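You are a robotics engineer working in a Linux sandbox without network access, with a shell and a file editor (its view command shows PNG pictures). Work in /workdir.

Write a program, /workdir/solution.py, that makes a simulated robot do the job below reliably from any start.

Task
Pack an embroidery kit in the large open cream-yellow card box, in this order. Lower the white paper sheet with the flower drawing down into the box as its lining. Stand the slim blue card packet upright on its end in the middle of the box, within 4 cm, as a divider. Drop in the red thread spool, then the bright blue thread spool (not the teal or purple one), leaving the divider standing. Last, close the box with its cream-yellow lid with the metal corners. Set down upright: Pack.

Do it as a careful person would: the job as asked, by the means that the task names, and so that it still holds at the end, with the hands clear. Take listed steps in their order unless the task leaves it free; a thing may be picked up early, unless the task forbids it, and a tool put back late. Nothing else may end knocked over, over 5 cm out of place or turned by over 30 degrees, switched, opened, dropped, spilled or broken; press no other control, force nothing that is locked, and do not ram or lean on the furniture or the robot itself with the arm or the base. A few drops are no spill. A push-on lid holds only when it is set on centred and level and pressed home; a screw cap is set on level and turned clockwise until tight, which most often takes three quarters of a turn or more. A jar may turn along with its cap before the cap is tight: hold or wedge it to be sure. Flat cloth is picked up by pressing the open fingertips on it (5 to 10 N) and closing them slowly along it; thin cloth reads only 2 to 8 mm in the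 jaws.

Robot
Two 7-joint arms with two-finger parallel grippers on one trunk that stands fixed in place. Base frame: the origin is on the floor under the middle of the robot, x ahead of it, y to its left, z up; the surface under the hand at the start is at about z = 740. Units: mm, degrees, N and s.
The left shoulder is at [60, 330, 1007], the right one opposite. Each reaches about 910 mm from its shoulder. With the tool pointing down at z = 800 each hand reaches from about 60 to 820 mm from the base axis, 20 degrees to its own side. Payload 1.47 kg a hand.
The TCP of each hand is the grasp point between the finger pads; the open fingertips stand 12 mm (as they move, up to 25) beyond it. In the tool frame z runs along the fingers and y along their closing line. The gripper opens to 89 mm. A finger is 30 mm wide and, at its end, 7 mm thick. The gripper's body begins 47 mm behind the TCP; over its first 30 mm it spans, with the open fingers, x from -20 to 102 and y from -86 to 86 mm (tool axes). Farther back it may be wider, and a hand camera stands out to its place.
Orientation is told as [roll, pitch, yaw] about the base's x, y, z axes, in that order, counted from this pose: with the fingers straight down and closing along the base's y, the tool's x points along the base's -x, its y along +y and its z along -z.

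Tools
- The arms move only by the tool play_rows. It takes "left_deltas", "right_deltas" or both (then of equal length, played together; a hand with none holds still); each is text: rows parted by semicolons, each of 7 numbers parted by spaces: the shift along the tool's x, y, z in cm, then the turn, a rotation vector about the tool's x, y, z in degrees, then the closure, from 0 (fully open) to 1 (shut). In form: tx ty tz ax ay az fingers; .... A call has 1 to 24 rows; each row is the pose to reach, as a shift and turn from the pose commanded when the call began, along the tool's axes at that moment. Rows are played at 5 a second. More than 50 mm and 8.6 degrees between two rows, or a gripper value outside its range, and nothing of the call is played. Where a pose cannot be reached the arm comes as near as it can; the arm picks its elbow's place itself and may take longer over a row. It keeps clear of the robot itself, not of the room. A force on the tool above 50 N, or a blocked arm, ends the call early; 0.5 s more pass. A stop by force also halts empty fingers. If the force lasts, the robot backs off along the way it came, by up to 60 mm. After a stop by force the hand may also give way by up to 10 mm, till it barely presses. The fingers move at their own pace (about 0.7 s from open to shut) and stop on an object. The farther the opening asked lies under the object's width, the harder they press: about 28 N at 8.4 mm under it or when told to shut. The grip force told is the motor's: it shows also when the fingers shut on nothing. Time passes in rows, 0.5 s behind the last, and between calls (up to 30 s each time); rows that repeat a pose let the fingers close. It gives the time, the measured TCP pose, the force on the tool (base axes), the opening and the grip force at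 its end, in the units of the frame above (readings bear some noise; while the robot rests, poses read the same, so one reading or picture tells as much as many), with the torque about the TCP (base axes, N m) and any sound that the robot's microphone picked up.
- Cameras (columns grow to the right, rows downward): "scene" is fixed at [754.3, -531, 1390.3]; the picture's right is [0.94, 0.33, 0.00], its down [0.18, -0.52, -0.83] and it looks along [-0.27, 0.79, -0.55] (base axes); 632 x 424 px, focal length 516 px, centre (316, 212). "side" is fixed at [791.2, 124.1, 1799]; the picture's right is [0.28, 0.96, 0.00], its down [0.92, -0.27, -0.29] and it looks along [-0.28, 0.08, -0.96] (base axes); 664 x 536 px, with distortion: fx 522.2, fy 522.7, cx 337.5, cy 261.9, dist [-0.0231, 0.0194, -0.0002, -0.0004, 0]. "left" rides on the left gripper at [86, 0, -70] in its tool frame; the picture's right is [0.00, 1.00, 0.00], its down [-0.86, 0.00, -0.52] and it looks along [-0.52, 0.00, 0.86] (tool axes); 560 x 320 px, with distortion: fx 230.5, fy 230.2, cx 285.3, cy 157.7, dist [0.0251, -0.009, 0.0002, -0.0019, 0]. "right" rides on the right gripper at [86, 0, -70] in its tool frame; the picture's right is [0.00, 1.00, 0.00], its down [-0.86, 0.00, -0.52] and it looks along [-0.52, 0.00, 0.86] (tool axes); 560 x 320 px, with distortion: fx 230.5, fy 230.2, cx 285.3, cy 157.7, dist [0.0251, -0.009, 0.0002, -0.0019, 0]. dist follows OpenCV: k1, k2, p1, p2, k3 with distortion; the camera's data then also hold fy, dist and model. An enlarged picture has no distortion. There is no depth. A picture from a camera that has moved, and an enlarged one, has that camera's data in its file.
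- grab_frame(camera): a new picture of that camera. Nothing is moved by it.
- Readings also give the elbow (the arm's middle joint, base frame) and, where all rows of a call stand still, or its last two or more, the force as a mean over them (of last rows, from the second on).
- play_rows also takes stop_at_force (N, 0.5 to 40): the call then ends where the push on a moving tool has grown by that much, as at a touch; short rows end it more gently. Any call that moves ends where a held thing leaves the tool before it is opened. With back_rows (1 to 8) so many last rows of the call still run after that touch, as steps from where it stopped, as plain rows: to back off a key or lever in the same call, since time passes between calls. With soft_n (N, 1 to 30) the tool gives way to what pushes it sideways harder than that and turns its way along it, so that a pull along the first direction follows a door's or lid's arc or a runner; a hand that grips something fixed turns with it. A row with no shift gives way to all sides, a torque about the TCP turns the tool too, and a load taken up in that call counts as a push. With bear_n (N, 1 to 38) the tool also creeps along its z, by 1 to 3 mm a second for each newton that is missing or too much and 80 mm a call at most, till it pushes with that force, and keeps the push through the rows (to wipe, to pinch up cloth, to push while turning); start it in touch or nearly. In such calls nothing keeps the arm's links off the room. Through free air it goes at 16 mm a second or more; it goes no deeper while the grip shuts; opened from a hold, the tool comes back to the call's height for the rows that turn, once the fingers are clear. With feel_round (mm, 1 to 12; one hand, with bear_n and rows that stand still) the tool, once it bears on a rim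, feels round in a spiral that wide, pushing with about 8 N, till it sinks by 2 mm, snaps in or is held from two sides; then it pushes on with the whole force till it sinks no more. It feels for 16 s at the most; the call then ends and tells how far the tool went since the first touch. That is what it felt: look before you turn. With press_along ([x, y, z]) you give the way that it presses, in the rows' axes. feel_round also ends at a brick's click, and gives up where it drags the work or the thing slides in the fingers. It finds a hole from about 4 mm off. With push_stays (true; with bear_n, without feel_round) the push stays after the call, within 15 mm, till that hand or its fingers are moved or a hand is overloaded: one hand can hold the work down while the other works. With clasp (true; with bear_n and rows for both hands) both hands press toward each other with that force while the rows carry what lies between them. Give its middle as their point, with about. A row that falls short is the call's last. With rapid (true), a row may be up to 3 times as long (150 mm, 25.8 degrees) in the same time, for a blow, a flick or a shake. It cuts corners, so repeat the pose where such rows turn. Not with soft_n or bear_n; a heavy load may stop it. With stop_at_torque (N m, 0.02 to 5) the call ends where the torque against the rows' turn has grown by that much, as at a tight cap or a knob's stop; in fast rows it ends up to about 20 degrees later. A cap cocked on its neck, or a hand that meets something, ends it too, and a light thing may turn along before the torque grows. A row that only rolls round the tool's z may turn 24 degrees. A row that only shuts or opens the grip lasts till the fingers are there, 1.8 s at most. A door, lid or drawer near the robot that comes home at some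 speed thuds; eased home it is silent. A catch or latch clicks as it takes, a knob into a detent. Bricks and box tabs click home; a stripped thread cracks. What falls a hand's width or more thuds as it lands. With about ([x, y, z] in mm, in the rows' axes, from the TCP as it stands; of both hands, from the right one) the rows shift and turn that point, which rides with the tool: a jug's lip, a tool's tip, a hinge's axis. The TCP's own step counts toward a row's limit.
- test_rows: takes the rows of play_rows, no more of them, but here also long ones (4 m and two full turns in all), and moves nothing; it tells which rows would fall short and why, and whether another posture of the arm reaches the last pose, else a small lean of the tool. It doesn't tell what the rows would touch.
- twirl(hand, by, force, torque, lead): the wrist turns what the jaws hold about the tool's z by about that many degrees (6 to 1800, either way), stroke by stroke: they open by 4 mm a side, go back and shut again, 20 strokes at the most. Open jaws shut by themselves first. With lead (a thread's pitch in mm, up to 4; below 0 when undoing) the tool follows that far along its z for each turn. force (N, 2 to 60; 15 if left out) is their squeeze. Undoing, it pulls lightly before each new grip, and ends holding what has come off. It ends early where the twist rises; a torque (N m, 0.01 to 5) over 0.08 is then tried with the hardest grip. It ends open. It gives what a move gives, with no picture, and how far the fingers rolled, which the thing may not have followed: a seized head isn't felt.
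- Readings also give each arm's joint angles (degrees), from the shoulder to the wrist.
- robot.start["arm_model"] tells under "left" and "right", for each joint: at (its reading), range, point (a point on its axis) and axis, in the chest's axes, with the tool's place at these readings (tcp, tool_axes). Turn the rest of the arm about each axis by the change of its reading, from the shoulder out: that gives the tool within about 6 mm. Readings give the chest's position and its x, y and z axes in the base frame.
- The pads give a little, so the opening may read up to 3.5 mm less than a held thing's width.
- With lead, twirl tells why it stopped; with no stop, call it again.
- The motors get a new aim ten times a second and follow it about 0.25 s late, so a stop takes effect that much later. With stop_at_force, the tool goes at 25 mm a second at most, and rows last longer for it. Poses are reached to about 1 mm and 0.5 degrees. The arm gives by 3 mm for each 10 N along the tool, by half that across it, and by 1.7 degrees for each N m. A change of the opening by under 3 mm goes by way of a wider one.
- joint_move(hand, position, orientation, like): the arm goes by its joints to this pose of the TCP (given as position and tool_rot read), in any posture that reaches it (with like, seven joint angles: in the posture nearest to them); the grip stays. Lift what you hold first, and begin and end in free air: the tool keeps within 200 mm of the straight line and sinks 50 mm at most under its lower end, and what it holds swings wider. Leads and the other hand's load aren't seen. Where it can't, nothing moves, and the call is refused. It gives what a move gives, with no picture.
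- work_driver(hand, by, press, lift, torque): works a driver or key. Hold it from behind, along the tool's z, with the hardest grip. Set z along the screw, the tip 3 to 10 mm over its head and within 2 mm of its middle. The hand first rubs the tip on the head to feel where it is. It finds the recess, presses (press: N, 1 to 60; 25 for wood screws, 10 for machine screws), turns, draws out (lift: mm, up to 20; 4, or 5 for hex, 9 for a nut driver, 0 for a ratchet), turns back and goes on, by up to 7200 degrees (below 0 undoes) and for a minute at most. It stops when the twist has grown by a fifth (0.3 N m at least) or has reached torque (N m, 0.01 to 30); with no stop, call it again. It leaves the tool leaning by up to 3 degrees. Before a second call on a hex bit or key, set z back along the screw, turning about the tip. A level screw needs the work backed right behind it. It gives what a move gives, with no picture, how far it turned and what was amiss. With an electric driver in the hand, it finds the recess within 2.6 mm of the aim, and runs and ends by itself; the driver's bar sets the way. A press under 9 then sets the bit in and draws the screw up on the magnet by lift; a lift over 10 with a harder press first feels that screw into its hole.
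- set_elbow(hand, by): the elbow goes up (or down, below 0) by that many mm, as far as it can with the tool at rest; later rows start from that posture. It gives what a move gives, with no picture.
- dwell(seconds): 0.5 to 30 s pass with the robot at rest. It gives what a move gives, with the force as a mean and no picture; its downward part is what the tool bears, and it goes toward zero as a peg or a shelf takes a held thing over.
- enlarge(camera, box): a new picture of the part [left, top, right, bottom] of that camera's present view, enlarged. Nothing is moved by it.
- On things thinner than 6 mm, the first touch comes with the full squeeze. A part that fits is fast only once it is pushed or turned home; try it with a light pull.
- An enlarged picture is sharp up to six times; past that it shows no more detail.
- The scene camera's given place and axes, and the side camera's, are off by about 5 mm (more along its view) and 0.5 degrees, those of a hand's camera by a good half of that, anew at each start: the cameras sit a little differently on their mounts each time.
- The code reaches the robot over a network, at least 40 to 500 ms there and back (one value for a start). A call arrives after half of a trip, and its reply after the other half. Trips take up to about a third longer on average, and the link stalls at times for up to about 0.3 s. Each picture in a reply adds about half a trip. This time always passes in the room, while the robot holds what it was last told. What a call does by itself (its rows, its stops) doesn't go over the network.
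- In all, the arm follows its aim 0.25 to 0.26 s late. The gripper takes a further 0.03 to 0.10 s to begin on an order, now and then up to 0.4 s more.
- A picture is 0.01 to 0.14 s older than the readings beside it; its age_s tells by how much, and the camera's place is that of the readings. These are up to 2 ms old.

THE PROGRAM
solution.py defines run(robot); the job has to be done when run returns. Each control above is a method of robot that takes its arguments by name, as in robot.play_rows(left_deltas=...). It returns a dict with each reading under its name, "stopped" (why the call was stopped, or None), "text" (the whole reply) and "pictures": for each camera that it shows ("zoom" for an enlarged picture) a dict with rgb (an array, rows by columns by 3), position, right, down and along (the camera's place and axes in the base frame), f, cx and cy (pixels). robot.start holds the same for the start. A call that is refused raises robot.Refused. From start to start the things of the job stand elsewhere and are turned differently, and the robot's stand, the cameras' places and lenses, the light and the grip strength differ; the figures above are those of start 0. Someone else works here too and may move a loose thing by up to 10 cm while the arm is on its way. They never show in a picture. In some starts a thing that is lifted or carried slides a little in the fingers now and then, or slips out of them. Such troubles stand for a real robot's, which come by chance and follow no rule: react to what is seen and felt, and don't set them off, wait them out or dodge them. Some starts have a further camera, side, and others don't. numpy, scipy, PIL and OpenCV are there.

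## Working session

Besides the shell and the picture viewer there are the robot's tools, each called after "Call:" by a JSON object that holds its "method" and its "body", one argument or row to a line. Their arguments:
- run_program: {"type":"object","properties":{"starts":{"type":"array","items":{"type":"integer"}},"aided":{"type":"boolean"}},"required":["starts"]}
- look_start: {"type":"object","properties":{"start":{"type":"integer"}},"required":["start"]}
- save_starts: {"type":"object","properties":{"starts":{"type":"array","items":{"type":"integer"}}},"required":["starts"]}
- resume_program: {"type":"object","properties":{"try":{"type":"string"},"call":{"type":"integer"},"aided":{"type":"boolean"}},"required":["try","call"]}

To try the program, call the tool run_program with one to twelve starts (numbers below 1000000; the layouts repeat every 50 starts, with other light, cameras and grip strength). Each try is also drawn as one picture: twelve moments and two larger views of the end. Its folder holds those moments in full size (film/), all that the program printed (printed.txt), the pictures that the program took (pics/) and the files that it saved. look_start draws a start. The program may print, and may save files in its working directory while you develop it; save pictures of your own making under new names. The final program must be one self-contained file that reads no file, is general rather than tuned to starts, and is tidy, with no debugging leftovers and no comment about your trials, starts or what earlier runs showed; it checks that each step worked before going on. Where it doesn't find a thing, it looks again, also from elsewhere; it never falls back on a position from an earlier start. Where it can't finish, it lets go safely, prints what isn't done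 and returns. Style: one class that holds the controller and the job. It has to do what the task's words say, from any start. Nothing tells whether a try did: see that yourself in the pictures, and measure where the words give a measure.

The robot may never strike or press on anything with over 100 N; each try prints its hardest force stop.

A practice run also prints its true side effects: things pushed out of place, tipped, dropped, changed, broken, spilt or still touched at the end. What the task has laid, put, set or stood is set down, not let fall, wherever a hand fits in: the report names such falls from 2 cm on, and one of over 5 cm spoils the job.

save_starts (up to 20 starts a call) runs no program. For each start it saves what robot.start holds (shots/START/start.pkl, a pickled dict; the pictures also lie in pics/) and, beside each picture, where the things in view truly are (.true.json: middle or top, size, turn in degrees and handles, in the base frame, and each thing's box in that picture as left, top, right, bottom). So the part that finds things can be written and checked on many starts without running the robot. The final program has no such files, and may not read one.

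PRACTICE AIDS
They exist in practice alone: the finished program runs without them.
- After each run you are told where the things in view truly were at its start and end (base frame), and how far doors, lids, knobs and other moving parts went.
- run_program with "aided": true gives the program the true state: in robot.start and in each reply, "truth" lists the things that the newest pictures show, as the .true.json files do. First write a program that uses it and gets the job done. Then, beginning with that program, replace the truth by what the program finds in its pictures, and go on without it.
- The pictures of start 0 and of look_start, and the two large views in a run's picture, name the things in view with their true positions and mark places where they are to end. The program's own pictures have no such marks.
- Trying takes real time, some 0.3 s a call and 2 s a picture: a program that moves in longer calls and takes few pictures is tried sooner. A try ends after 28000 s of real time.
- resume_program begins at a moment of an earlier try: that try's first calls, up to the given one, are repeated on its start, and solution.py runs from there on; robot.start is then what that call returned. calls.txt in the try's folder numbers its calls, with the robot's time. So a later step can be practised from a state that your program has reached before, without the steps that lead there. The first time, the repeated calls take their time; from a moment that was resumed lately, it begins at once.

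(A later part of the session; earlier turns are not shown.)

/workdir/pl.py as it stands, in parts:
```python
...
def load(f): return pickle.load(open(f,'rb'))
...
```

```bash
cd /workdir; cat src/40_lid.py src/50_run.py; cat dev_log.py; cat x12.py; cat mk.py
```

```text
    # ------------------------------------------------------------------ the lid
    # The pose of the clasped lid is the middle of its skirt's lower edge, and its rotation.

    def clasp_poses(self, plan, gap):
        """Both hands' poses in the lid's frame, the left one on the side with the plan's azimuth."""
        poses = {}
        for hand, outward in zip(self.HANDS, (plan.side, plan.side + 180)):
            R = turned(yawed(plan.side) @ vec(-plan.lean, 0, 0)) @ self.tool(outward + 180, plan.pitch)
            touch = (yawed(outward) @ vec(self.SIZE["lid"][plan.side // 90 % 2] / 2 + gap, 0, 16)
                     + yawed(plan.side) @ vec(0, plan.offset, 0))
            poses[hand] = (touch - R @ vec(15, 0, self.fingertip(self.CLASP_GAP)), R)
        return poses

    @staticmethod
    def riding(poses, p, R):
        return {hand: (p + R @ q, R @ Q) for hand, (q, Q) in poses.items()}

    def lid_base(self):
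        lid = self.things["lid"]
        return lid.p - lid.R[:, 2] * self.SIZE["lid"][2] / 2, lid.R

    def plan_clasp(self):
        lid, box = self.things["lid"], self.things["box"]
        start, end = self.lid_base()[0], self.box_point(0, 0, self.RIM + 30)
        points, prisms = self.hand_points(self.CLASP_GAP), self.prisms(("lid",))
        nearest = wrapped(box.yaw - lid.yaw, 180)
        options = []
        turns = [turn for turn in (nearest - 180, nearest, nearest + 180) if abs(turn) < 125]
        for side, (offset, lean), pitch, turn in product(
                (0, 90, 180, 270), ((-25, 0), (0, 0), (25, 0), (30, 5), (40, 9), (55, 10)), (15, 22, 30), turns):
            plan = Record(side=side, offset=offset, lean=lean, pitch=pitch, turn=turn)
            poses = self.clasp_poses(plan, 0)
            way = [(start, lid.R)] + [(vec(*(start + (end - start) * k)[:2], end[2]), yawed(lid.yaw + turn * k))
                                      for k in np.linspace(0, 1, 4)]
            strain = sum(max(self.strain(hand, *self.riding(poses, *pose)[hand]) for pose in way) for hand in self.HANDS)
            room = min(self.clearance(p + points @ R.T, prisms)
                       for p, R in self.riding(self.clasp_poses(plan, 8), start, lid.R).values())
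            plan.cost = strain + (offset / 35) ** 2 + (lean / 10) ** 2 + ((pitch - 22) / 8) ** 2 + excess(-room, -8, 2)
            options.append(plan)
        return min(options, key=lambda option: option.cost)

    def hands_beside_lid(self, plan, gap, height, **options):
        p, R = self.lid_base()
        goals = self.riding(self.clasp_poses(plan, gap), p + UP * height, R)
        return self.move({hand: (q, self.within_reach(hand, q, Q)) for hand, (q, Q) in goals.items()},
                         gap=self.CLASP_GAP, **options)

    def across(self):
        return unit(self.pose("left")[0] - self.pose("right")[0])

    def squeeze(self):
        return (self.force("left") - self.force("right")) @ self.across() / 2

    def hand_marks(self):
        return np.vstack([p + 60 * np.vstack([R.T, -R.T]) for p, R in map(self.pose, self.HANDS)])

    def clasped_lid(self):
        """The lid's pose, from where the hands that clasp it are now."""
        marks = self.hand_marks()
        middle, held = marks.mean(axis=0), self.clasp.marks.mean(axis=0)
        R = Rotation.align_vectors(marks - middle, self.clasp.marks - held)[0].as_matrix()
        return middle - R @ held, R

    def take_lid(self, wary):
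        """Measures the box and the lid with both cameras and clasps the lid by its skirt; tells whether that worked.

        When wary, it goes on only if a second look shows both where they were.
        """
        views = {name: [self.find(name)] for name in self.LARGE}
        self.park("left")
        self.tolerance = 4.0
        later = {"box": [self.look_at(self.box_point(0, 0, self.RIM), 330, "right")]}
        self.park("right")
        plan = self.plan_clasp()
        self.hands_beside_lid(plan, 25, 150)
        later["lid"] = [self.look(hand) for hand in self.HANDS]
        for name in self.LARGE:
            views[name] += [view for view in later[name] if self.confirms(name, view)]
        if wary and min(map(len, views.values())) == 1:
            return False
        self.things["box"], self.things["lid"] = self.calibrate(
            self.sightings + [(name, self.things[name], views[name]) for name in self.LARGE])[-2:]
        self.hands_beside_lid(plan, 14, 45)
        if self.hands_beside_lid(plan, 9, 0, step=5, stop_at_force=8):
            return False
        self.hands_beside_lid(plan, 4, 0, step=5)
        self.play({hand: [(*self.pose(hand), self.CLASP_GAP)] * 8 for hand in self.HANDS}, bear_n=self.SQUEEZE, clasp=True)
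        p, R = self.lid_base()
        p += self.across() * ((self.pose("left")[0] + self.pose("right")[0]) / 2 - p).dot(self.across())
        self.clasp = Record(marks=(self.hand_marks() - p) @ R, yaw=self.things["lid"].yaw + plan.turn, home=(p, R))
        return self.squeeze() > self.SQUEEZE / 2

    def clasp_rows(self, hand, pivot, shift, swing, parts):
        """A hand's rows for carrying the lid, giving way to the twist on its wrist so that both fingertips bear."""
        p, R = self.pose(hand)
        relief = yawed(1.3 * self.state[hand + "_moment"][2])
        return [(p + relief @ (pivot - p) + shift * k, turned(swing * k) @ relief @ R, self.CLASP_GAP) for k in parts]

    def carry(self, p, R, step=10.0, rows=6, turn=1.5, **options):
        """Takes the clasped lid straight to a pose, so many rows at a time; tells whether it got there freely."""
        for _ in range(40):
            p0, R0 = self.clasped_lid()
            swing = Rotation.from_matrix(R @ R0.T).as_rotvec(degrees=True)
            count = int(np.ceil(max(np.linalg.norm(p - p0) / step, np.linalg.norm(swing) / turn, 1)))
            parts = np.linspace(0, 1, count + 1)[1:rows + 1]
            stopped = self.play({hand: self.clasp_rows(hand, p0, p - p0, swing, parts) for hand in self.HANDS},
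                                p0, bear_n=self.SQUEEZE, clasp=True, **options)
            if stopped or self.squeeze() < self.SQUEEZE / 3 or (self.force("left") + self.force("right"))[2] > 5:
                return False
            if count <= rows:
                return np.linalg.norm(self.clasped_lid()[0] - p) < 8
        return False

    def nest(self, side, play):
        """Hooks one corner of the lid over the box, draws the box into it and lowers the lid; tells whether it is home."""
        level = yawed(self.clasp.yaw + wrapped(self.things["box"].yaw - self.clasp.yaw, 180))
        rim, half = self.box_point(0, 0, self.RIM), self.SIZE["lid"] / 2
        x, y = (level[:, axis] * np.sign(level[:, axis] @ vec(-1, side, 0)) for axis in (0, 1))
        tilted = turned(np.degrees(np.cross(UP, 9 * (x / half[0] + y / half[1])))) @ level
        hooked, drawn = rim + (x + y) * play, rim - (x + y) * (play - 2)
        if (self.carry(hooked + UP * 24, tilted, step=5, turn=1) and self.carry(hooked + UP * 4, tilted, step=2.5, rows=2)
                and self.carry(drawn + UP * 4, tilted, step=2.5) and self.carry(drawn - UP * 13, level, step=2, rows=2, turn=0.6)
                and self.carry(drawn - UP * 23, level, step=2.5, rows=2)):
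            self.carry(drawn - UP * 36, level, step=1.5, rows=10, stop_at_force=8)
        return self.clasped_lid()[0][2] < self.RIM - 25

    def release_lid(self):
        """Parts the hands and takes them up and away."""
        if self.clasp:
            goals = {hand: (self.pose(hand)[0] + self.across() * side * 14, self.pose(hand)[1])
                     for hand, side in zip(self.HANDS, (1, -1))}
            for _ in range(3):
                if not self.move(goals, step=4):
                    break
        self.clasp = None
        for hand in self.HANDS:
            self.rise(self.TRAVEL, hand, step=25)
        self.park("right")

    def lift_lid(self):
        p, R = self.clasped_lid()
        return self.carry(vec(p[0], p[1], max(p[2], self.RIM + 30)), R, step=6)

    def return_lid(self):
        p, R = self.clasp.home
        if self.lift_lid() and self.carry(vec(p[0], p[1], self.RIM + 30), R) and self.carry(p + UP * 12, R, step=3, rows=3):
            self.carry(p - UP * 6, R, step=1.5, rows=12, stop_at_force=6)

    def put_lid_on(self, wary):
        """Tries to seat the lid; if it will not go on, puts it back. Tells whether the hands felt it go home."""
        home = False
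        if self.take_lid(wary):
            for side, play in ((-1, 9), (1, 15)):
                if self.lift_lid() and self.carry(self.box_point(0, 0, self.RIM + 30), yawed(self.clasp.yaw)):
                    home = self.nest(side, play)
                if home or self.squeeze() < self.SQUEEZE / 3:
                    break
            else:
                self.return_lid()
        self.release_lid()
        return home

    def close_box(self):
        for attempt in range(5):
            home = self.put_lid_on(wary=attempt == 0)
            if home:
                self.things["lid"] = Record(p=self.box_point(0, 0, self.RIM - 13), R=self.things["box"].R, yaw=self.things["box"].yaw)
            self.find("lid")
            offset = self.things["lid"].p - self.box_point(0, 0, self.RIM - 13)
            if np.linalg.norm(offset[:2]) < 30 and (home or abs(offset[2]) < 4):
                return
        raise RuntimeError("the lid does not go on")

    # ------------------------------------------------------------------ the job

    def in_place(self, name):
        thing = self.things[name]
        if name == "packet":
            return self.upright() and np.linalg.norm((thing.p - self.things["box"].p)[:2]) < 30
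        return self.over_box(thing.p)

    def inspect(self, names):
        """Looks into the box and notes which of the things handled so far are packed as they should be."""
        inside = self.find("box")
        for name in names:
            if name == "sheet" and (name in self.done or self.lined(inside)):
                self.done.add(name)
                continue
            expected = self.things[name].p
            view = inside if self.recognise(name, [inside]) else self.find(name)
            if name == "packet" and not (self.in_place(name) and np.linalg.norm(self.things[name].p - expected) < 20):
                self.study_packet(view)
            self.done = self.done | {name} if self.in_place(name) else self.done - {name}

    def pack(self):
        attempts = {}
        while not self.done.issuperset(self.CONTENTS):
            name = next(name for name in self.CONTENTS if name not in self.done)
            attempt = attempts[name] = attempts.get(name, -1) + 1
            if attempt == 12:
                raise RuntimeError("the %s does not get into the box as it should" % name)
            if name == "sheet":
                self.lay_sheet(attempt)
            elif name == "packet":
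                self.stand_packet(attempt)
            else:
                self.drop_spool(name)
            self.inspect(attempts)

    def give_up(self):
        """Sets down whatever is held, and clears the hands."""
        if self.clasp:
            self.return_lid()
        elif self.carrying:
            self.travel(vec(*self.spare_place[:2], self.TRAVEL), self.tool(0), step=25)
            self.descend(self.spare_place + UP * 20, self.tool(0))
            self.let_go(50)
        self.release_lid()

    def work(self):
        try:
            self.park("right")
            self.survey()
            self.pack()
            self.close_box()
            self.done.add("lid")
            self.park("left")
        except (RuntimeError, self.robot.Refused) as trouble:
            print("Stopped: %s. Not done: %s." % (
                trouble, ", ".join(name for name in self.CONTENTS + ("lid",) if name not in self.done) or "nothing"))
            try:
                self.give_up()
            except (RuntimeError, self.robot.Refused) as trouble:
                print("The hands could not be cleared: %s." % trouble)


def run(robot):
    KitPacker(robot).work()

import pickle, time, traceback
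NAMES={'cream storage box':'box','cream storage box lid':'lid','pattern sheet':'sheet','bead pack':'packet'}
class Dev(KitPacker):
    def __init__(s,robot):
        super().__init__(robot); s.log=open('log.txt','w'); s.n=0; s.truth={}; s.raw={}; s.calls=0; s.cur=None; s.tag=''
        s.read(robot.start)
    def note(s,*a):
        with np.printoptions(precision=1,suppress=True,linewidth=200):
            print('%6.1f #%d'%(s.state['t'],s.calls),*[round(float(v),2) if isinstance(v,(float,np.floating)) else v for v in a],file=s.log,flush=True)
    def read(s,rep):
        tr=rep.get('truth')
        if not tr: return
        sp=[]
        for t in (tr['things'] if isinstance(tr,dict) else tr):
            if 'top' in t: continue
            if t['name']=='thread spool':
                if t['centre'][0]<860 and abs(t['size'][2]-56)<1.5 and abs(t['size'][0]-30)<1.5: sp.append(t)
            elif t['name'] in NAMES: s.put(NAMES[t['name']],t)
        if len(sp)==2:
            for n,t in zip(s.SPOOLS,sp): s.put(n,t)
        elif len(sp)==1 and 'red spool' in s.truth:
            n=min(s.SPOOLS,key=lambda n:np.linalg.norm(s.truth[n].p-sp[0]['centre']))
            if s.cur in s.SPOOLS and np.linalg.norm(s.truth[n].p-sp[0]['centre'])>8: n=s.cur
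            s.put(n,sp[0])
    def put(s,n,t):
        p=np.array(t['centre'],float)
        if n=='sheet':
            c=np.array(t['corners']); e=c[0]-c[3]+c[1]-c[2]; yaw=azimuth(e); p=np.r_[c.mean(0)[:2],c[:,2].min()]; tilt=t['top_z']-p[2]
        elif n in s.SPOOLS: yaw=24; tilt=t['tilt']
        else: yaw=t['yaw']; tilt=t['tilt']
        old=s.truth.get(n)
        if old is None or np.linalg.norm(old.p-p)>2.5 or abs(wrapped(old.yaw-yaw))>2.5 or abs(old.tilt-tilt)>(2.5 if n!='lid' else 0.5): s.note('   TRUE',n,p,yaw,'tilt',tilt)
        s.truth[n]=Record(p=p,yaw=yaw,R=yawed(yaw),tilt=tilt); s.raw[n]=t
    def call(s,control,**a):
        rep=super().call(control,**a); s.calls+=1; s.read(rep)
        if rep.get('stopped'): s.note('  stop',rep['stopped'][:70],s.pose('left')[0],s.force('left'),'open',s.state['left_opening'])
        for line in rep.get('text','').split('\n'):
            if any(w in line.lower() for w in ('sound','heard','short','thud')): s.note('  text',line[:160])
        return rep
    def choose(s,o,pr,what):
        t=time.process_time(); b=super().choose(o,pr,what)
        if what!='set the packet down' or s.carrying:
            l,h=s.lean_and_heading(b.R); s.note(' plan',what,b.p,'head',round(h),'lean',round(np.linalg.norm(l)),'gap',b.gap,'cost',b.cost,'room',b.room,'cpu',time.process_time()-t)
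        return b
    def view(s,cam,pic):
        s.n+=1; v=super().view(cam,pic); v.n=s.n
        pickle.dump(dict(pic=pic,cam=cam,truth={k:vars(x) for k,x in s.truth.items()},things={k:vars(x) for k,x in s.things.items()},mount=s.mount,white=s.white,carrying=s.carrying,state={k:x for k,x in s.state.items() if k not in('pictures','arm_model','truth','text')}),open('v%02d_x_%s.pkl'%(s.n,cam),'wb'))
        return v
    def err(s,n,t):
        T=s.truth.get(n); return np.r_[t.p-T.p,wrapped(t.yaw-T.yaw,90 if n=='sheet' else 180)] if T else ''
    def recognise(s,n,views):
        t0=time.process_time(); ok=super().recognise(n,views); t=s.things.get(n)
        if ok: s.note('see',n,[v.n for v in views],t.p,round(t.yaw),'m',t.match,'s',t.shown,'err',s.err(n,t),'cpu',time.process_time()-t0)
        else: s.note('MISS',n,[v.n for v in views])
        return ok
    def calibrate(s,S):
        r=super().calibrate(S); s.note('calib',*[s.err(x[0],t) for x,t in zip(S,r)][-2:],*s.mount.values()); return r
    def study_packet(s,v):
        super().study_packet(v); n='packet'; t=s.things[n]; s.note('see',n,'[cross]',t.p,round(t.yaw),'m',t.match,'s',t.shown,'err',s.err(n,t),'top',s.packet_top)
    def redness(s,v):
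        r=super().redness(v); s.note('  redness',v.n,r); return r
    def drag(s,n):
        s.note('drag',n); super().drag(n)
    def lined(s,v):
        r=super().lined(v); s.note('lined',r); return r
    def pinch(s,g,gap):
        r=super().pinch(g,gap); s.note('pinch',gap,r); return r
    def plan_clasp(s):
        r=super().plan_clasp(); s.note(r); return r
    def play(s,rows,pivot=None,**o):
        r=super().play(rows,pivot,**o)
        if pivot is not None: s.note('carry',s.clasped_lid()[0],'sq',s.squeeze(),s.force('left')+s.force('right'),'d',np.linalg.norm(s.pose('left')[0]-s.pose('right')[0]),*[np.round(100*np.array(s.state[h+'_moment'])).astype(int) for h in s.HANDS],s.state['left_opening'],s.state['right_opening'])
        return r
    def nest(s,*a):
        r=super().nest(*a); s.note('nest',a,r); return r
    def drop_spool(s,n):
        s.cur=n; super().drop_spool(n)
    def inspect(s,n):
        super().inspect(n); s.note('DONE',sorted(s.done),np.round(s.state['left_joint angles']).astype(int))
    def give_up(s):
        s.note(traceback.format_exc()); super().give_up()
def run(robot):
    d=Dev(robot)
    try: d.work()
    except Exception as e:
        d.note(traceback.format_exc()); print('CRASH',repr(e))
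    print('end t',d.state['t'],'calls',d.calls)

Z0=(3,6,10,14,19,24,30,36,45,60,80)
S={'0':(56,Z0,[56-22*np.interp(z,[6,14,24,45],[0,.25,.55,1]) for z in Z0]),
   '1':(56,(2,4,7,10,13,17,21,26,32,40,50,65,80),(56,52.8,49.6,46.4,43.2,40,36.8,33.6,33.6,33.6,33.6,33.6,33.6)),
   '2':(50,(2,4,7,10,13,17,21,26,32,40,50,65,80),(50,46.8,43.6,40.4,37.2,34,34,34,34,34,34,34,34))}
def run(robot):
    d=Dev(robot); np.set_printoptions(precision=1,suppress=True,linewidth=200); V=variant(robot)
    d.things=dict(d.truth); d.tolerance=2; out=[V]
    def rep(tag):
        t=d.raw['sheet']; p,R=d.pose('left'); z=np.sort(np.array(t['corners'])[:,2]); tip=p[2]-d.fingertip(d.gap['left'])
        out.append('%s legs%d..%d crest%d'%(tag,tip-z[3],tip-z[0],t['top_z']-tip))
    g=d.plan_pinch(); d.travel(vec(*g.p[:2],850),g.R,gap=89); gap,Z,G=S[V[0]]; G=list(G)
    if 'L' in V: G=[gap]*2+G[:-2]
    d.go(g.p+UP*7,g.R,step=15); d.go(g.p-UP*13,g.R,step=3,stop_at_force=3)
    p,R=d.pose('left'); d.play({'left':[(p,R,89)]*2},bear_n=8); p,R=d.pose('left'); out.append('m%s'%np.round(np.array(d.state['left_moment'])@R*100)[:2])
    d.play({'left':[(p+UP*(d.fingertip(x)-d.fingertip(89)),R,x) for x in np.linspace(89,gap,11)[1:]]},bear_n=8); out.append('h%d m%s'%(d.truth['sheet'].tilt,np.round(np.array(d.state['left_moment'])@R*100)[:2]))
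    p,R=d.pose('left'); d.play({'left':[(p+UP*z,R,x) for z,x in zip(Z,G)]}); rep('up')
    if d.truth['sheet'].p[2]>755:
        d.carrying='sheet'; sheet,heading=d.things['sheet'],azimuth(g.R[:,0]); hold=(sheet.p-g.p)@yawed(heading)*vec(1,1,0)
        pl=d.plan_lining(hold,sheet.yaw-heading); d.travel(vec(*pl.p[:2],990),pl.R,step=25); d.go(vec(*pl.p[:2],850),pl.R,step=20); d.go(pl.p,pl.R,step=5); rep('in'); d.unfold(); d.carrying=None; d.rise(900)
    t=d.truth['sheet']; print(' | '.join(out),'| end',t.p-d.truth['box'].p,'h',t.tilt)
"""mk.py harness.py start=variant ... : builds solution.py with a VARIANT looked up from the start's pose readings"""
import sys,glob
from pl import load
M={}
for a in sys.argv[2:]:
    s,v=a.split('='); S=load('shots/%s/start.pkl'%s); M[tuple(round(x) for x in list(S['left_position'])+list(S['right_position']))]=v
assert len(M)==len(sys.argv)-2
src=''.join(open(f).read() for f in sorted(glob.glob('src/*.py')))+open('dev_log.py').read()
src+='\nVARIANTS=%r\ndef variant(robot):\n    q=np.r_[robot.start["left_position"],robot.start["right_position"]]; return VARIANTS[min(VARIANTS,key=lambda k:np.linalg.norm(q-k))]\n'%M
open('solution.py','w').write(src+open(sys.argv[1]).read())
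```

```bash
cd /workdir; for s in 9 0 6 8 10 2; do echo == $s; cat runs/042_start$s/printed.txt; cat runs/042_start$s/log.txt; tail -8 runs/042_start$s/calls.txt | cut -c1-250; done; ls runs/042_start9 runs/042_start9/film
```

```text
== 9
2 | m[-8. 15.] | h32 m[3. 6.] | up legs25..40 crest31 | in legs23..40 crest31 | end [ 55.8  59.8 -58. ] h 31.0
   0.0 #0    TRUE sheet [430.  199.8 740. ] 4.09 tilt 1.0
   0.0 #0    TRUE box [679. 151. 802.] 95.0 tilt 0
   0.0 #0    TRUE packet [424. 570. 795.] -133.0 tilt 0
   0.0 #0    TRUE lid [ 380. -100.  835.] 0.0 tilt 0
   0.0 #0    TRUE red spool [400. 350. 755.] 24 tilt 90
   0.0 #0    TRUE blue spool [400. 430. 755.] 24 tilt 90
   0.0 #0  plan pinch the sheet [430.  199.8 753. ] head -170 lean 0 gap 89.0 cost 3.85 room 36.02 cpu 0.02
  16.4 #5   stop stopped in row 4 (left hand): the force on the tool changed by as much [430.1 201.1 753.2] [0.4 0.2 1. ] open 88.9
  20.5 #7    TRUE sheet [430.8 198.  740. ] 2.19 tilt 32.0
  23.9 #8    TRUE sheet [429.8 206.2 775. ] 10.23 tilt 72.0
  23.9 #8  plan lower the sheet into the box [679.9 141.  767.9] head 95 lean 7 gap None cost 0.87 room 20.5 cpu 0.01
  26.0 #9    TRUE sheet [431.8 210.5 926. ] 10.5 tilt 72.0
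  31.8 #10    TRUE sheet [593.8 157.8 926. ] 5.19 tilt 70.0
  35.1 #11    TRUE sheet [686.5 142.5 924. ] 6.55 tilt 72.0
  37.4 #12    TRUE sheet [689.  143.8 788. ] 7.01 tilt 72.0
  39.8 #13    TRUE sheet [684.  144.5 748. ] 6.55 tilt 72.0
  41.2 #14    TRUE sheet [680.2 133.5 744. ] 7.9 tilt 83.0
  43.5 #15    TRUE sheet [632.8 149.8 759. ] 20.48 tilt 14.0
  43.5 #15    TRUE box [676. 149. 804.] 96.0 tilt 1
  43.5 #15   stop stopped in row 7 (left hand): the force on the tool passed its limit a [681.3 135.1 799.6] [-0.8  0.3  1.2] open 66.1
  44.9 #16    TRUE sheet [730.  217.5 757. ] 6.58 tilt 76.0
  44.9 #16    TRUE box [674. 146. 802.] 95.0 tilt 0
  47.1 #17    TRUE sheet [729.8 205.8 744. ] 8.73 tilt 31.0
11 35.1 s play_rows
12 37.4 s play_rows
13 39.8 s play_rows
14 41.2 s play_rows
15 43.5 s play_rows
16 44.9 s play_rows
17 47.1 s play_rows
18 48.1 s play_rows
== 0
0L | m[-7. -6.] | h31 m[ 0. -4.] | up legs5..35 crest38 | in legs29..37 crest33 | end [ 20.  24. -58.] h 15.0
   0.0 #0    TRUE sheet [480.  299.8 740. ] 4.09 tilt 1.0
   0.0 #0    TRUE box [740. 220. 802.] 0.0 tilt 0
   0.0 #0    TRUE packet [566. 535. 795.] 170.0 tilt 0
   0.0 #0    TRUE lid [430.   0. 835.] 0.0 tilt 0
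   0.0 #0    TRUE red spool [450. 450. 755.] 24 tilt 90
   0.0 #0    TRUE blue spool [450. 530. 755.] 24 tilt 90
   0.0 #0  plan pinch the sheet [480.  299.8 753. ] head 4 lean 0 gap 89.0 cost 0.0 room 34.28 cpu 0.0
  10.1 #4   stop stopped in row 4 (left hand): the force on the tool changed by as much [481.3 300.3 753.4] [-0.3  0.4 -0.2] open 88.8
  13.7 #6    TRUE sheet [483.2 301.  740. ] 3.83 tilt 31.0
  16.4 #7    TRUE sheet [479.2 304.2 779. ] 4.61 tilt 74.0
  16.4 #7  plan lower the sheet into the box [730.  220.  767.9] head 0 lean 7 gap None cost 0.51 room 20.5 cpu 0.01
  18.5 #8    TRUE sheet [479.8 303.5 930. ] 4.88 tilt 75.0
  21.5 #9    TRUE sheet [733.8 222.8 926. ] -0.27 tilt 71.0
  23.4 #10    TRUE sheet [733.2 222.2 789. ] 0.27 tilt 71.0
  25.4 #11    TRUE sheet [733.  222.2 754. ] 0.27 tilt 71.0
  26.4 #12    TRUE sheet [732.5 221.2 752. ] 0.28 tilt 68.0
  29.4 #13    TRUE sheet [786.8 229.8 744. ] 45.84 tilt 60.0
  29.4 #13    TRUE box [767. 199. 802.] 0.0 tilt 0
  29.4 #13   stop stopped in row 12 (left hand): the force on the tool changed by as muc [729.5 219.8 778.1] [0.3 0.8 0.7] open 82.3
  30.6 #14    TRUE sheet [787. 223. 744.] 51.25 tilt 15.0
9 21.5 s play_rows
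10 23.4 s play_rows
11 25.4 s play_rows
12 26.4 s play_rows
13 29.4 s play_rows
14 30.6 s play_rows
15 32.6 s play_rows
16 34.5 s play_rows
== 6
1L | m[-0. -9.] | h31 m[ -1. -10.] | up legs30..43 crest35 | in legs36..37 crest30 | end [  3.  -10.8 -62. ] h 14.0
   0.0 #0    TRUE sheet [430.  249.8 740. ] 4.09 tilt 1.0
   0.0 #0    TRUE box [710. 131. 802.] -179.0 tilt 0
   0.0 #0    TRUE packet [480. 507. 795.] -162.0 tilt 0
   0.0 #0    TRUE lid [380. -50. 835.] 0.0 tilt 0
   0.0 #0    TRUE red spool [400. 400. 755.] 24 tilt 90
   0.0 #0    TRUE blue spool [400. 480. 755.] 24 tilt 90
   0.0 #0  plan pinch the sheet [430.  249.8 753. ] head 4 lean 0 gap 89.0 cost 0.0 room 52.29 cpu 0.0
  10.4 #4   stop stopped in row 3 (left hand): the force on the tool changed by as much [432.1 249.5 753.5] [-0.2  0.3  0.3] open 88.8
  15.1 #6    TRUE sheet [431.5 249.2 740. ] 3.54 tilt 31.0
  18.3 #7    TRUE sheet [425.5 248.  772. ] 3.89 tilt 79.0
  18.3 #7  plan lower the sheet into the box [700.  130.8 767.9] head 1 lean 7 gap None cost 0.51 room 20.5 cpu 0.01
  20.5 #8    TRUE sheet [426.5 249.  922. ] 3.89 tilt 79.0
  23.6 #9    TRUE sheet [703. 132. 927.] 1.09 tilt 68.0
  25.6 #10    TRUE sheet [700.8 129.5 788. ] 0.55 tilt 67.0
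  27.6 #11    TRUE sheet [701.5 129.  755. ] 1.1 tilt 68.0
  28.6 #12    TRUE sheet [700.8 128.2 754. ] 1.37 tilt 64.0
  32.2 #13    TRUE sheet [712.  117.2 740. ] 85.29 tilt 14.0
  32.2 #13    TRUE box [709. 128. 802.] -179.0 tilt 0
9 23.6 s play_rows
10 25.6 s play_rows
11 27.6 s play_rows
12 28.6 s play_rows
13 32.2 s play_rows
14 33.2 s play_rows
15 35.2 s play_rows
16 36.4 s play_rows
== 8
1L | m[  3. -13.] | h34 m[-10. -11.] | up legs27..41 crest37 | in legs33..35 crest31 | end [-18.   -4.2 -62. ] h 14.0
   0.0 #0    TRUE sheet [380.  299.8 740. ] 4.09 tilt 1.0
   0.0 #0    TRUE box [636. 159. 802.] 177.0 tilt 0
   0.0 #0    TRUE packet [586. 497. 795.] -71.0 tilt 0
   0.0 #0    TRUE lid [330.   0. 835.] 0.0 tilt 0
   0.0 #0    TRUE red spool [350. 450. 755.] 24 tilt 90
   0.0 #0    TRUE blue spool [350. 530. 755.] 24 tilt 90
   0.0 #0  plan pinch the sheet [380.  299.8 753. ] head 4 lean 0 gap 89.0 cost 1.31 room 37.13 cpu 0.0
  10.2 #4   stop stopped in row 4 (left hand): the force on the tool changed by as much [379.9 298.3 753.5] [0.  0.5 1.7] open 88.9
  11.2 #5    TRUE sheet [382.5 299.5 740. ] 3.81 tilt 9.0
  13.8 #6    TRUE sheet [379.8 300.5 740. ] 2.77 tilt 34.0
  17.0 #7    TRUE sheet [375.8 303.8 774. ] 5.85 tilt 79.0
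  17.0 #7  plan lower the sheet into the box [626.  159.5 767.9] head -3 lean 7 gap None cost 0.51 room 20.5 cpu 0.01
  19.0 #8    TRUE sheet [376.2 303.8 922. ] 5.85 tilt 79.0
  22.1 #9    TRUE sheet [630.  165.5 929. ] 88.34 tilt 68.0
  24.1 #10    TRUE sheet [631.  164.2 792. ] 88.35 tilt 66.0
  26.3 #11    TRUE sheet [629.2 163.8 755. ] 87.94 tilt 67.0
  27.6 #12    TRUE sheet [619.2 162.5 744. ] -1.73 tilt 82.0
  31.1 #13    TRUE sheet [618.  153.8 740. ] 81.22 tilt 14.0
9 22.1 s play_rows
10 24.1 s play_rows
11 26.3 s play_rows
12 27.6 s play_rows
13 31.1 s play_rows
14 32.1 s play_rows
15 34.1 s play_rows
16 35.5 s play_rows
== 10
2 | m[ -0. -10.] | h33 m[-18.  -2.] | up legs25..38 crest40 | in legs3..34 crest42 | end [  0.   -3.2 -62. ] h 7.0
   0.0 #0    TRUE sheet [480.  249.8 740. ] 4.09 tilt 1.0
   0.0 #0    TRUE box [769. 189. 802.] 180.0 tilt 0
   0.0 #0    TRUE packet [600. 477. 795.] -110.0 tilt 0
   0.0 #0    TRUE lid [430. -50. 835.] 0.0 tilt 0
   0.0 #0    TRUE red spool [450. 400. 755.] 24 tilt 90
   0.0 #0    TRUE blue spool [450. 480. 755.] 24 tilt 90
   0.0 #0  plan pinch the sheet [480.  249.8 753. ] head 4 lean 0 gap 89.0 cost 0.0 room 57.88 cpu 0.0
  10.4 #4   stop stopped in row 4 (left hand): the force on the tool changed by as much [481.4 250.9 753.4] [ 0.6 -1.5  1.4] open 88.7
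  11.4 #5    TRUE sheet [482.  249.8 740. ] 4.12 tilt 6.0
  14.0 #6    TRUE sheet [483.  248.5 740. ] 3.81 tilt 33.0
  17.2 #7    TRUE sheet [479.  254.5 778. ] 4.4 tilt 79.0
  17.2 #7  plan lower the sheet into the box [769.  189.  768.8] head 0 lean 11 gap None cost 0.69 room 16.04 cpu 0.01
  19.1 #8    TRUE sheet [479.2 254.5 926. ] 4.38 tilt 78.0
  22.1 #9    TRUE sheet [777.8 192.5 929. ] -1.07 tilt 82.0
  24.4 #10    TRUE sheet [773.5 189.8 792. ] -0.27 tilt 78.0
  26.4 #11    TRUE sheet [776. 193. 758.] -0.54 tilt 77.0
  27.4 #12    TRUE sheet [776.8 190.5 750. ] 0.55 tilt 79.0
  30.9 #13    TRUE sheet [769.  185.8 740. ] 74.59 tilt 7.0
9 22.1 s play_rows
10 24.4 s play_rows
11 26.4 s play_rows
12 27.4 s play_rows
13 30.9 s play_rows
14 31.9 s play_rows
15 33.9 s play_rows
16 35.2 s play_rows
== 2
0L | m[ 5. -8.] | h31 m[ 8. -4.] | up legs6..35 crest38 | in legs2..33 crest36 | end [ -1.8  -5.8 -58. ] h 13.0
   0.0 #0    TRUE sheet [480.  199.8 740. ] 4.09 tilt 1.0
   0.0 #0    TRUE box [741.  58. 802.] -1.0 tilt 0
   0.0 #0    TRUE packet [493. 566. 795.] 110.0 tilt 0
   0.0 #0    TRUE lid [ 430. -100.  835.] 0.0 tilt 0
   0.0 #0    TRUE red spool [450. 350. 755.] 24 tilt 90
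   0.0 #0    TRUE blue spool [450. 430. 755.] 24 tilt 90
   0.0 #0  plan pinch the sheet [480.  199.8 753. ] head 4 lean 0 gap 89.0 cost 0.0 room 37.63 cpu 0.0
  11.4 #4   stop stopped in row 4 (left hand): the force on the tool changed by as much [480.1 200.  753.3] [ 0.1 -0.3  0.8] open 88.7
  12.7 #5    TRUE sheet [481.2 199.  740. ] 3.83 tilt 4.0
  15.6 #6    TRUE sheet [481.5 199.5 740. ] 2.73 tilt 31.0
  18.7 #7    TRUE sheet [478.2 204.5 779. ] 3.8 tilt 74.0
  18.7 #7  plan lower the sheet into the box [731.   58.2 768.8] head -1 lean 11 gap None cost 1.46 room 26.04 cpu 0.02
  21.2 #8    TRUE sheet [478.2 203.  930. ] 3.8 tilt 75.0
  24.6 #9    TRUE sheet [739.8  61.  929. ] 85.55 tilt 77.0
  27.1 #10    TRUE sheet [738.8  60.  791. ] -1.63 tilt 70.0
  29.4 #11    TRUE sheet [736.8  64.  759. ] -1.63 tilt 70.0
  30.8 #12    TRUE sheet [737.2  61.2 749. ] -0.82 tilt 74.0
  34.6 #13    TRUE sheet [738.2  49.2 744. ] 81.93 tilt 13.0
  34.6 #13    TRUE box [740.  55. 802.] 0.0 tilt 0
9 24.6 s play_rows
10 27.1 s play_rows
11 29.4 s play_rows
12 30.8 s play_rows
13 34.6 s play_rows
14 35.9 s play_rows
15 38.2 s play_rows
16 40.4 s play_rows
runs/042_start9:
calls.txt
film
film.png
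log.txt
pics
printed.txt
solution.py

runs/042_start9/film:
00_0s.png
01_6s.png
02_6s.png
03_11s.png
04_17s.png
05_24s.png
06_24s.png
07_32s.png
08_38s.png
09_44s.png
10_44s.png
11_48s.png
```

```bash
cd /workdir; ls runs | awk -F_ '{print $1}' | uniq -c | tr '\n' ';'; echo; for r in 001 002 003 004 005 006 007 008; do for d in runs/${r}_*; do echo "== $d $(wc -l < $d/printed.txt)"; done; done; python3 - <<'E'
import json,glob
f=glob.glob('shots/0/pics/*scene*.true.json')[0]
t=json.load(open(f))
for x in (t['things'] if isinstance(t,dict) else t):
    print({k:v for k,v in x.items() if k not in('box',)})
E
```

```text
      1 003;      1 004;      1 005;      1 006;      1 007;      8 008;      1 009;      3 010;      4 011;     12 012;      1 013;      1 014;      1 015;      1 016;      1 017;      3 018;      3 019;      8 020;      1 021;      2 022;      2 023;      3 024;     12 025;      2 026;      4 027;      2 028;      4 029;     12 030;      4 031;      6 032;     12 033;      7 034;      8 035;      6 036;      2 037;      1 038;      2 039;      6 040;      8 041;     12 042;
== runs/001_* 
== runs/002_* 
== runs/003_start0 142
== runs/004_start0 11
== runs/005_start2 26
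== runs/006_start2 26
== runs/007_start2 22
== runs/008_start0 6
== runs/008_start1 6
== runs/008_start2 6
== runs/008_start3 6
== runs/008_start4 6
== runs/008_start5 6
== runs/008_start6 6
== runs/008_start8 6
{'name': 'pattern sheet', 'centre': [480.0, 300.0, 740.0], 'corners': [[538.0, 230.0, 740.0], [527.0, 377.0, 740.0], [422.0, 370.0, 740.0], [433.0, 222.0, 740.0]], 'top_z': 741.0}
{'name': 'cream storage box', 'centre': [740.0, 220.0, 802.0], 'size': [230.0, 299.0, 124.0], 'yaw': 0.0, 'tilt': 0, 'foot_top_z': [740.0, 864.0]}
{'name': 'bead pack', 'centre': [566.0, 535.0, 795.0], 'size': [44.0, 20.0, 110.0], 'yaw': 170.0, 'tilt': 0, 'foot_top_z': [740.0, 850.0]}
{'name': 'cream storage box', 'top': [740.0, 220.0, 744.0], 'size': [218.0, 287.0], 'yaw': 0.0}
{'name': 'thread spool', 'centre': [450.0, 450.0, 755.0], 'size': [30.0, 30.0, 56.0], 'yaw': -105.0, 'tilt': 90, 'foot_top_z': [740.0, 770.0]}
{'name': 'thread spool', 'centre': [450.0, 530.0, 755.0], 'size': [30.0, 30.0, 56.0], 'yaw': -105.0, 'tilt': 90, 'foot_top_z': [740.0, 770.0]}
{'name': 'cream storage box lid', 'centre': [430.0, 0.0, 835.0], 'size': [238.0, 307.0, 32.0], 'yaw': 0.0, 'tilt': 0, 'foot_top_z': [819.0, 851.0]}
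{'name': 'archive box lid', 'centre': [430.0, 0.0, 806.0], 'size': [260.0, 175.0, 26.0], 'yaw': 0.0, 'tilt': 0, 'foot_top_z': [793.0, 819.0]}
{'name': 'archive box', 'centre': [430.0, 0.0, 778.0], 'size': [252.0, 167.0, 76.0], 'yaw': 0.0, 'tilt': 0, 'foot_top_z': [740.0, 816.0]}
{'name': 'lint roller', 'centre': [610.0, 710.0, 766.0], 'size': [217.0, 51.0, 51.0], 'yaw': -85.0, 'tilt': 0, 'foot_top_z': [740.0, 791.0], 'handles': [[605.0, 766.0, 766.0]]}bash: runs/001_*/printed.txt: No such file or directory
bash: runs/002_*/printed.txt: No such file or directory
```

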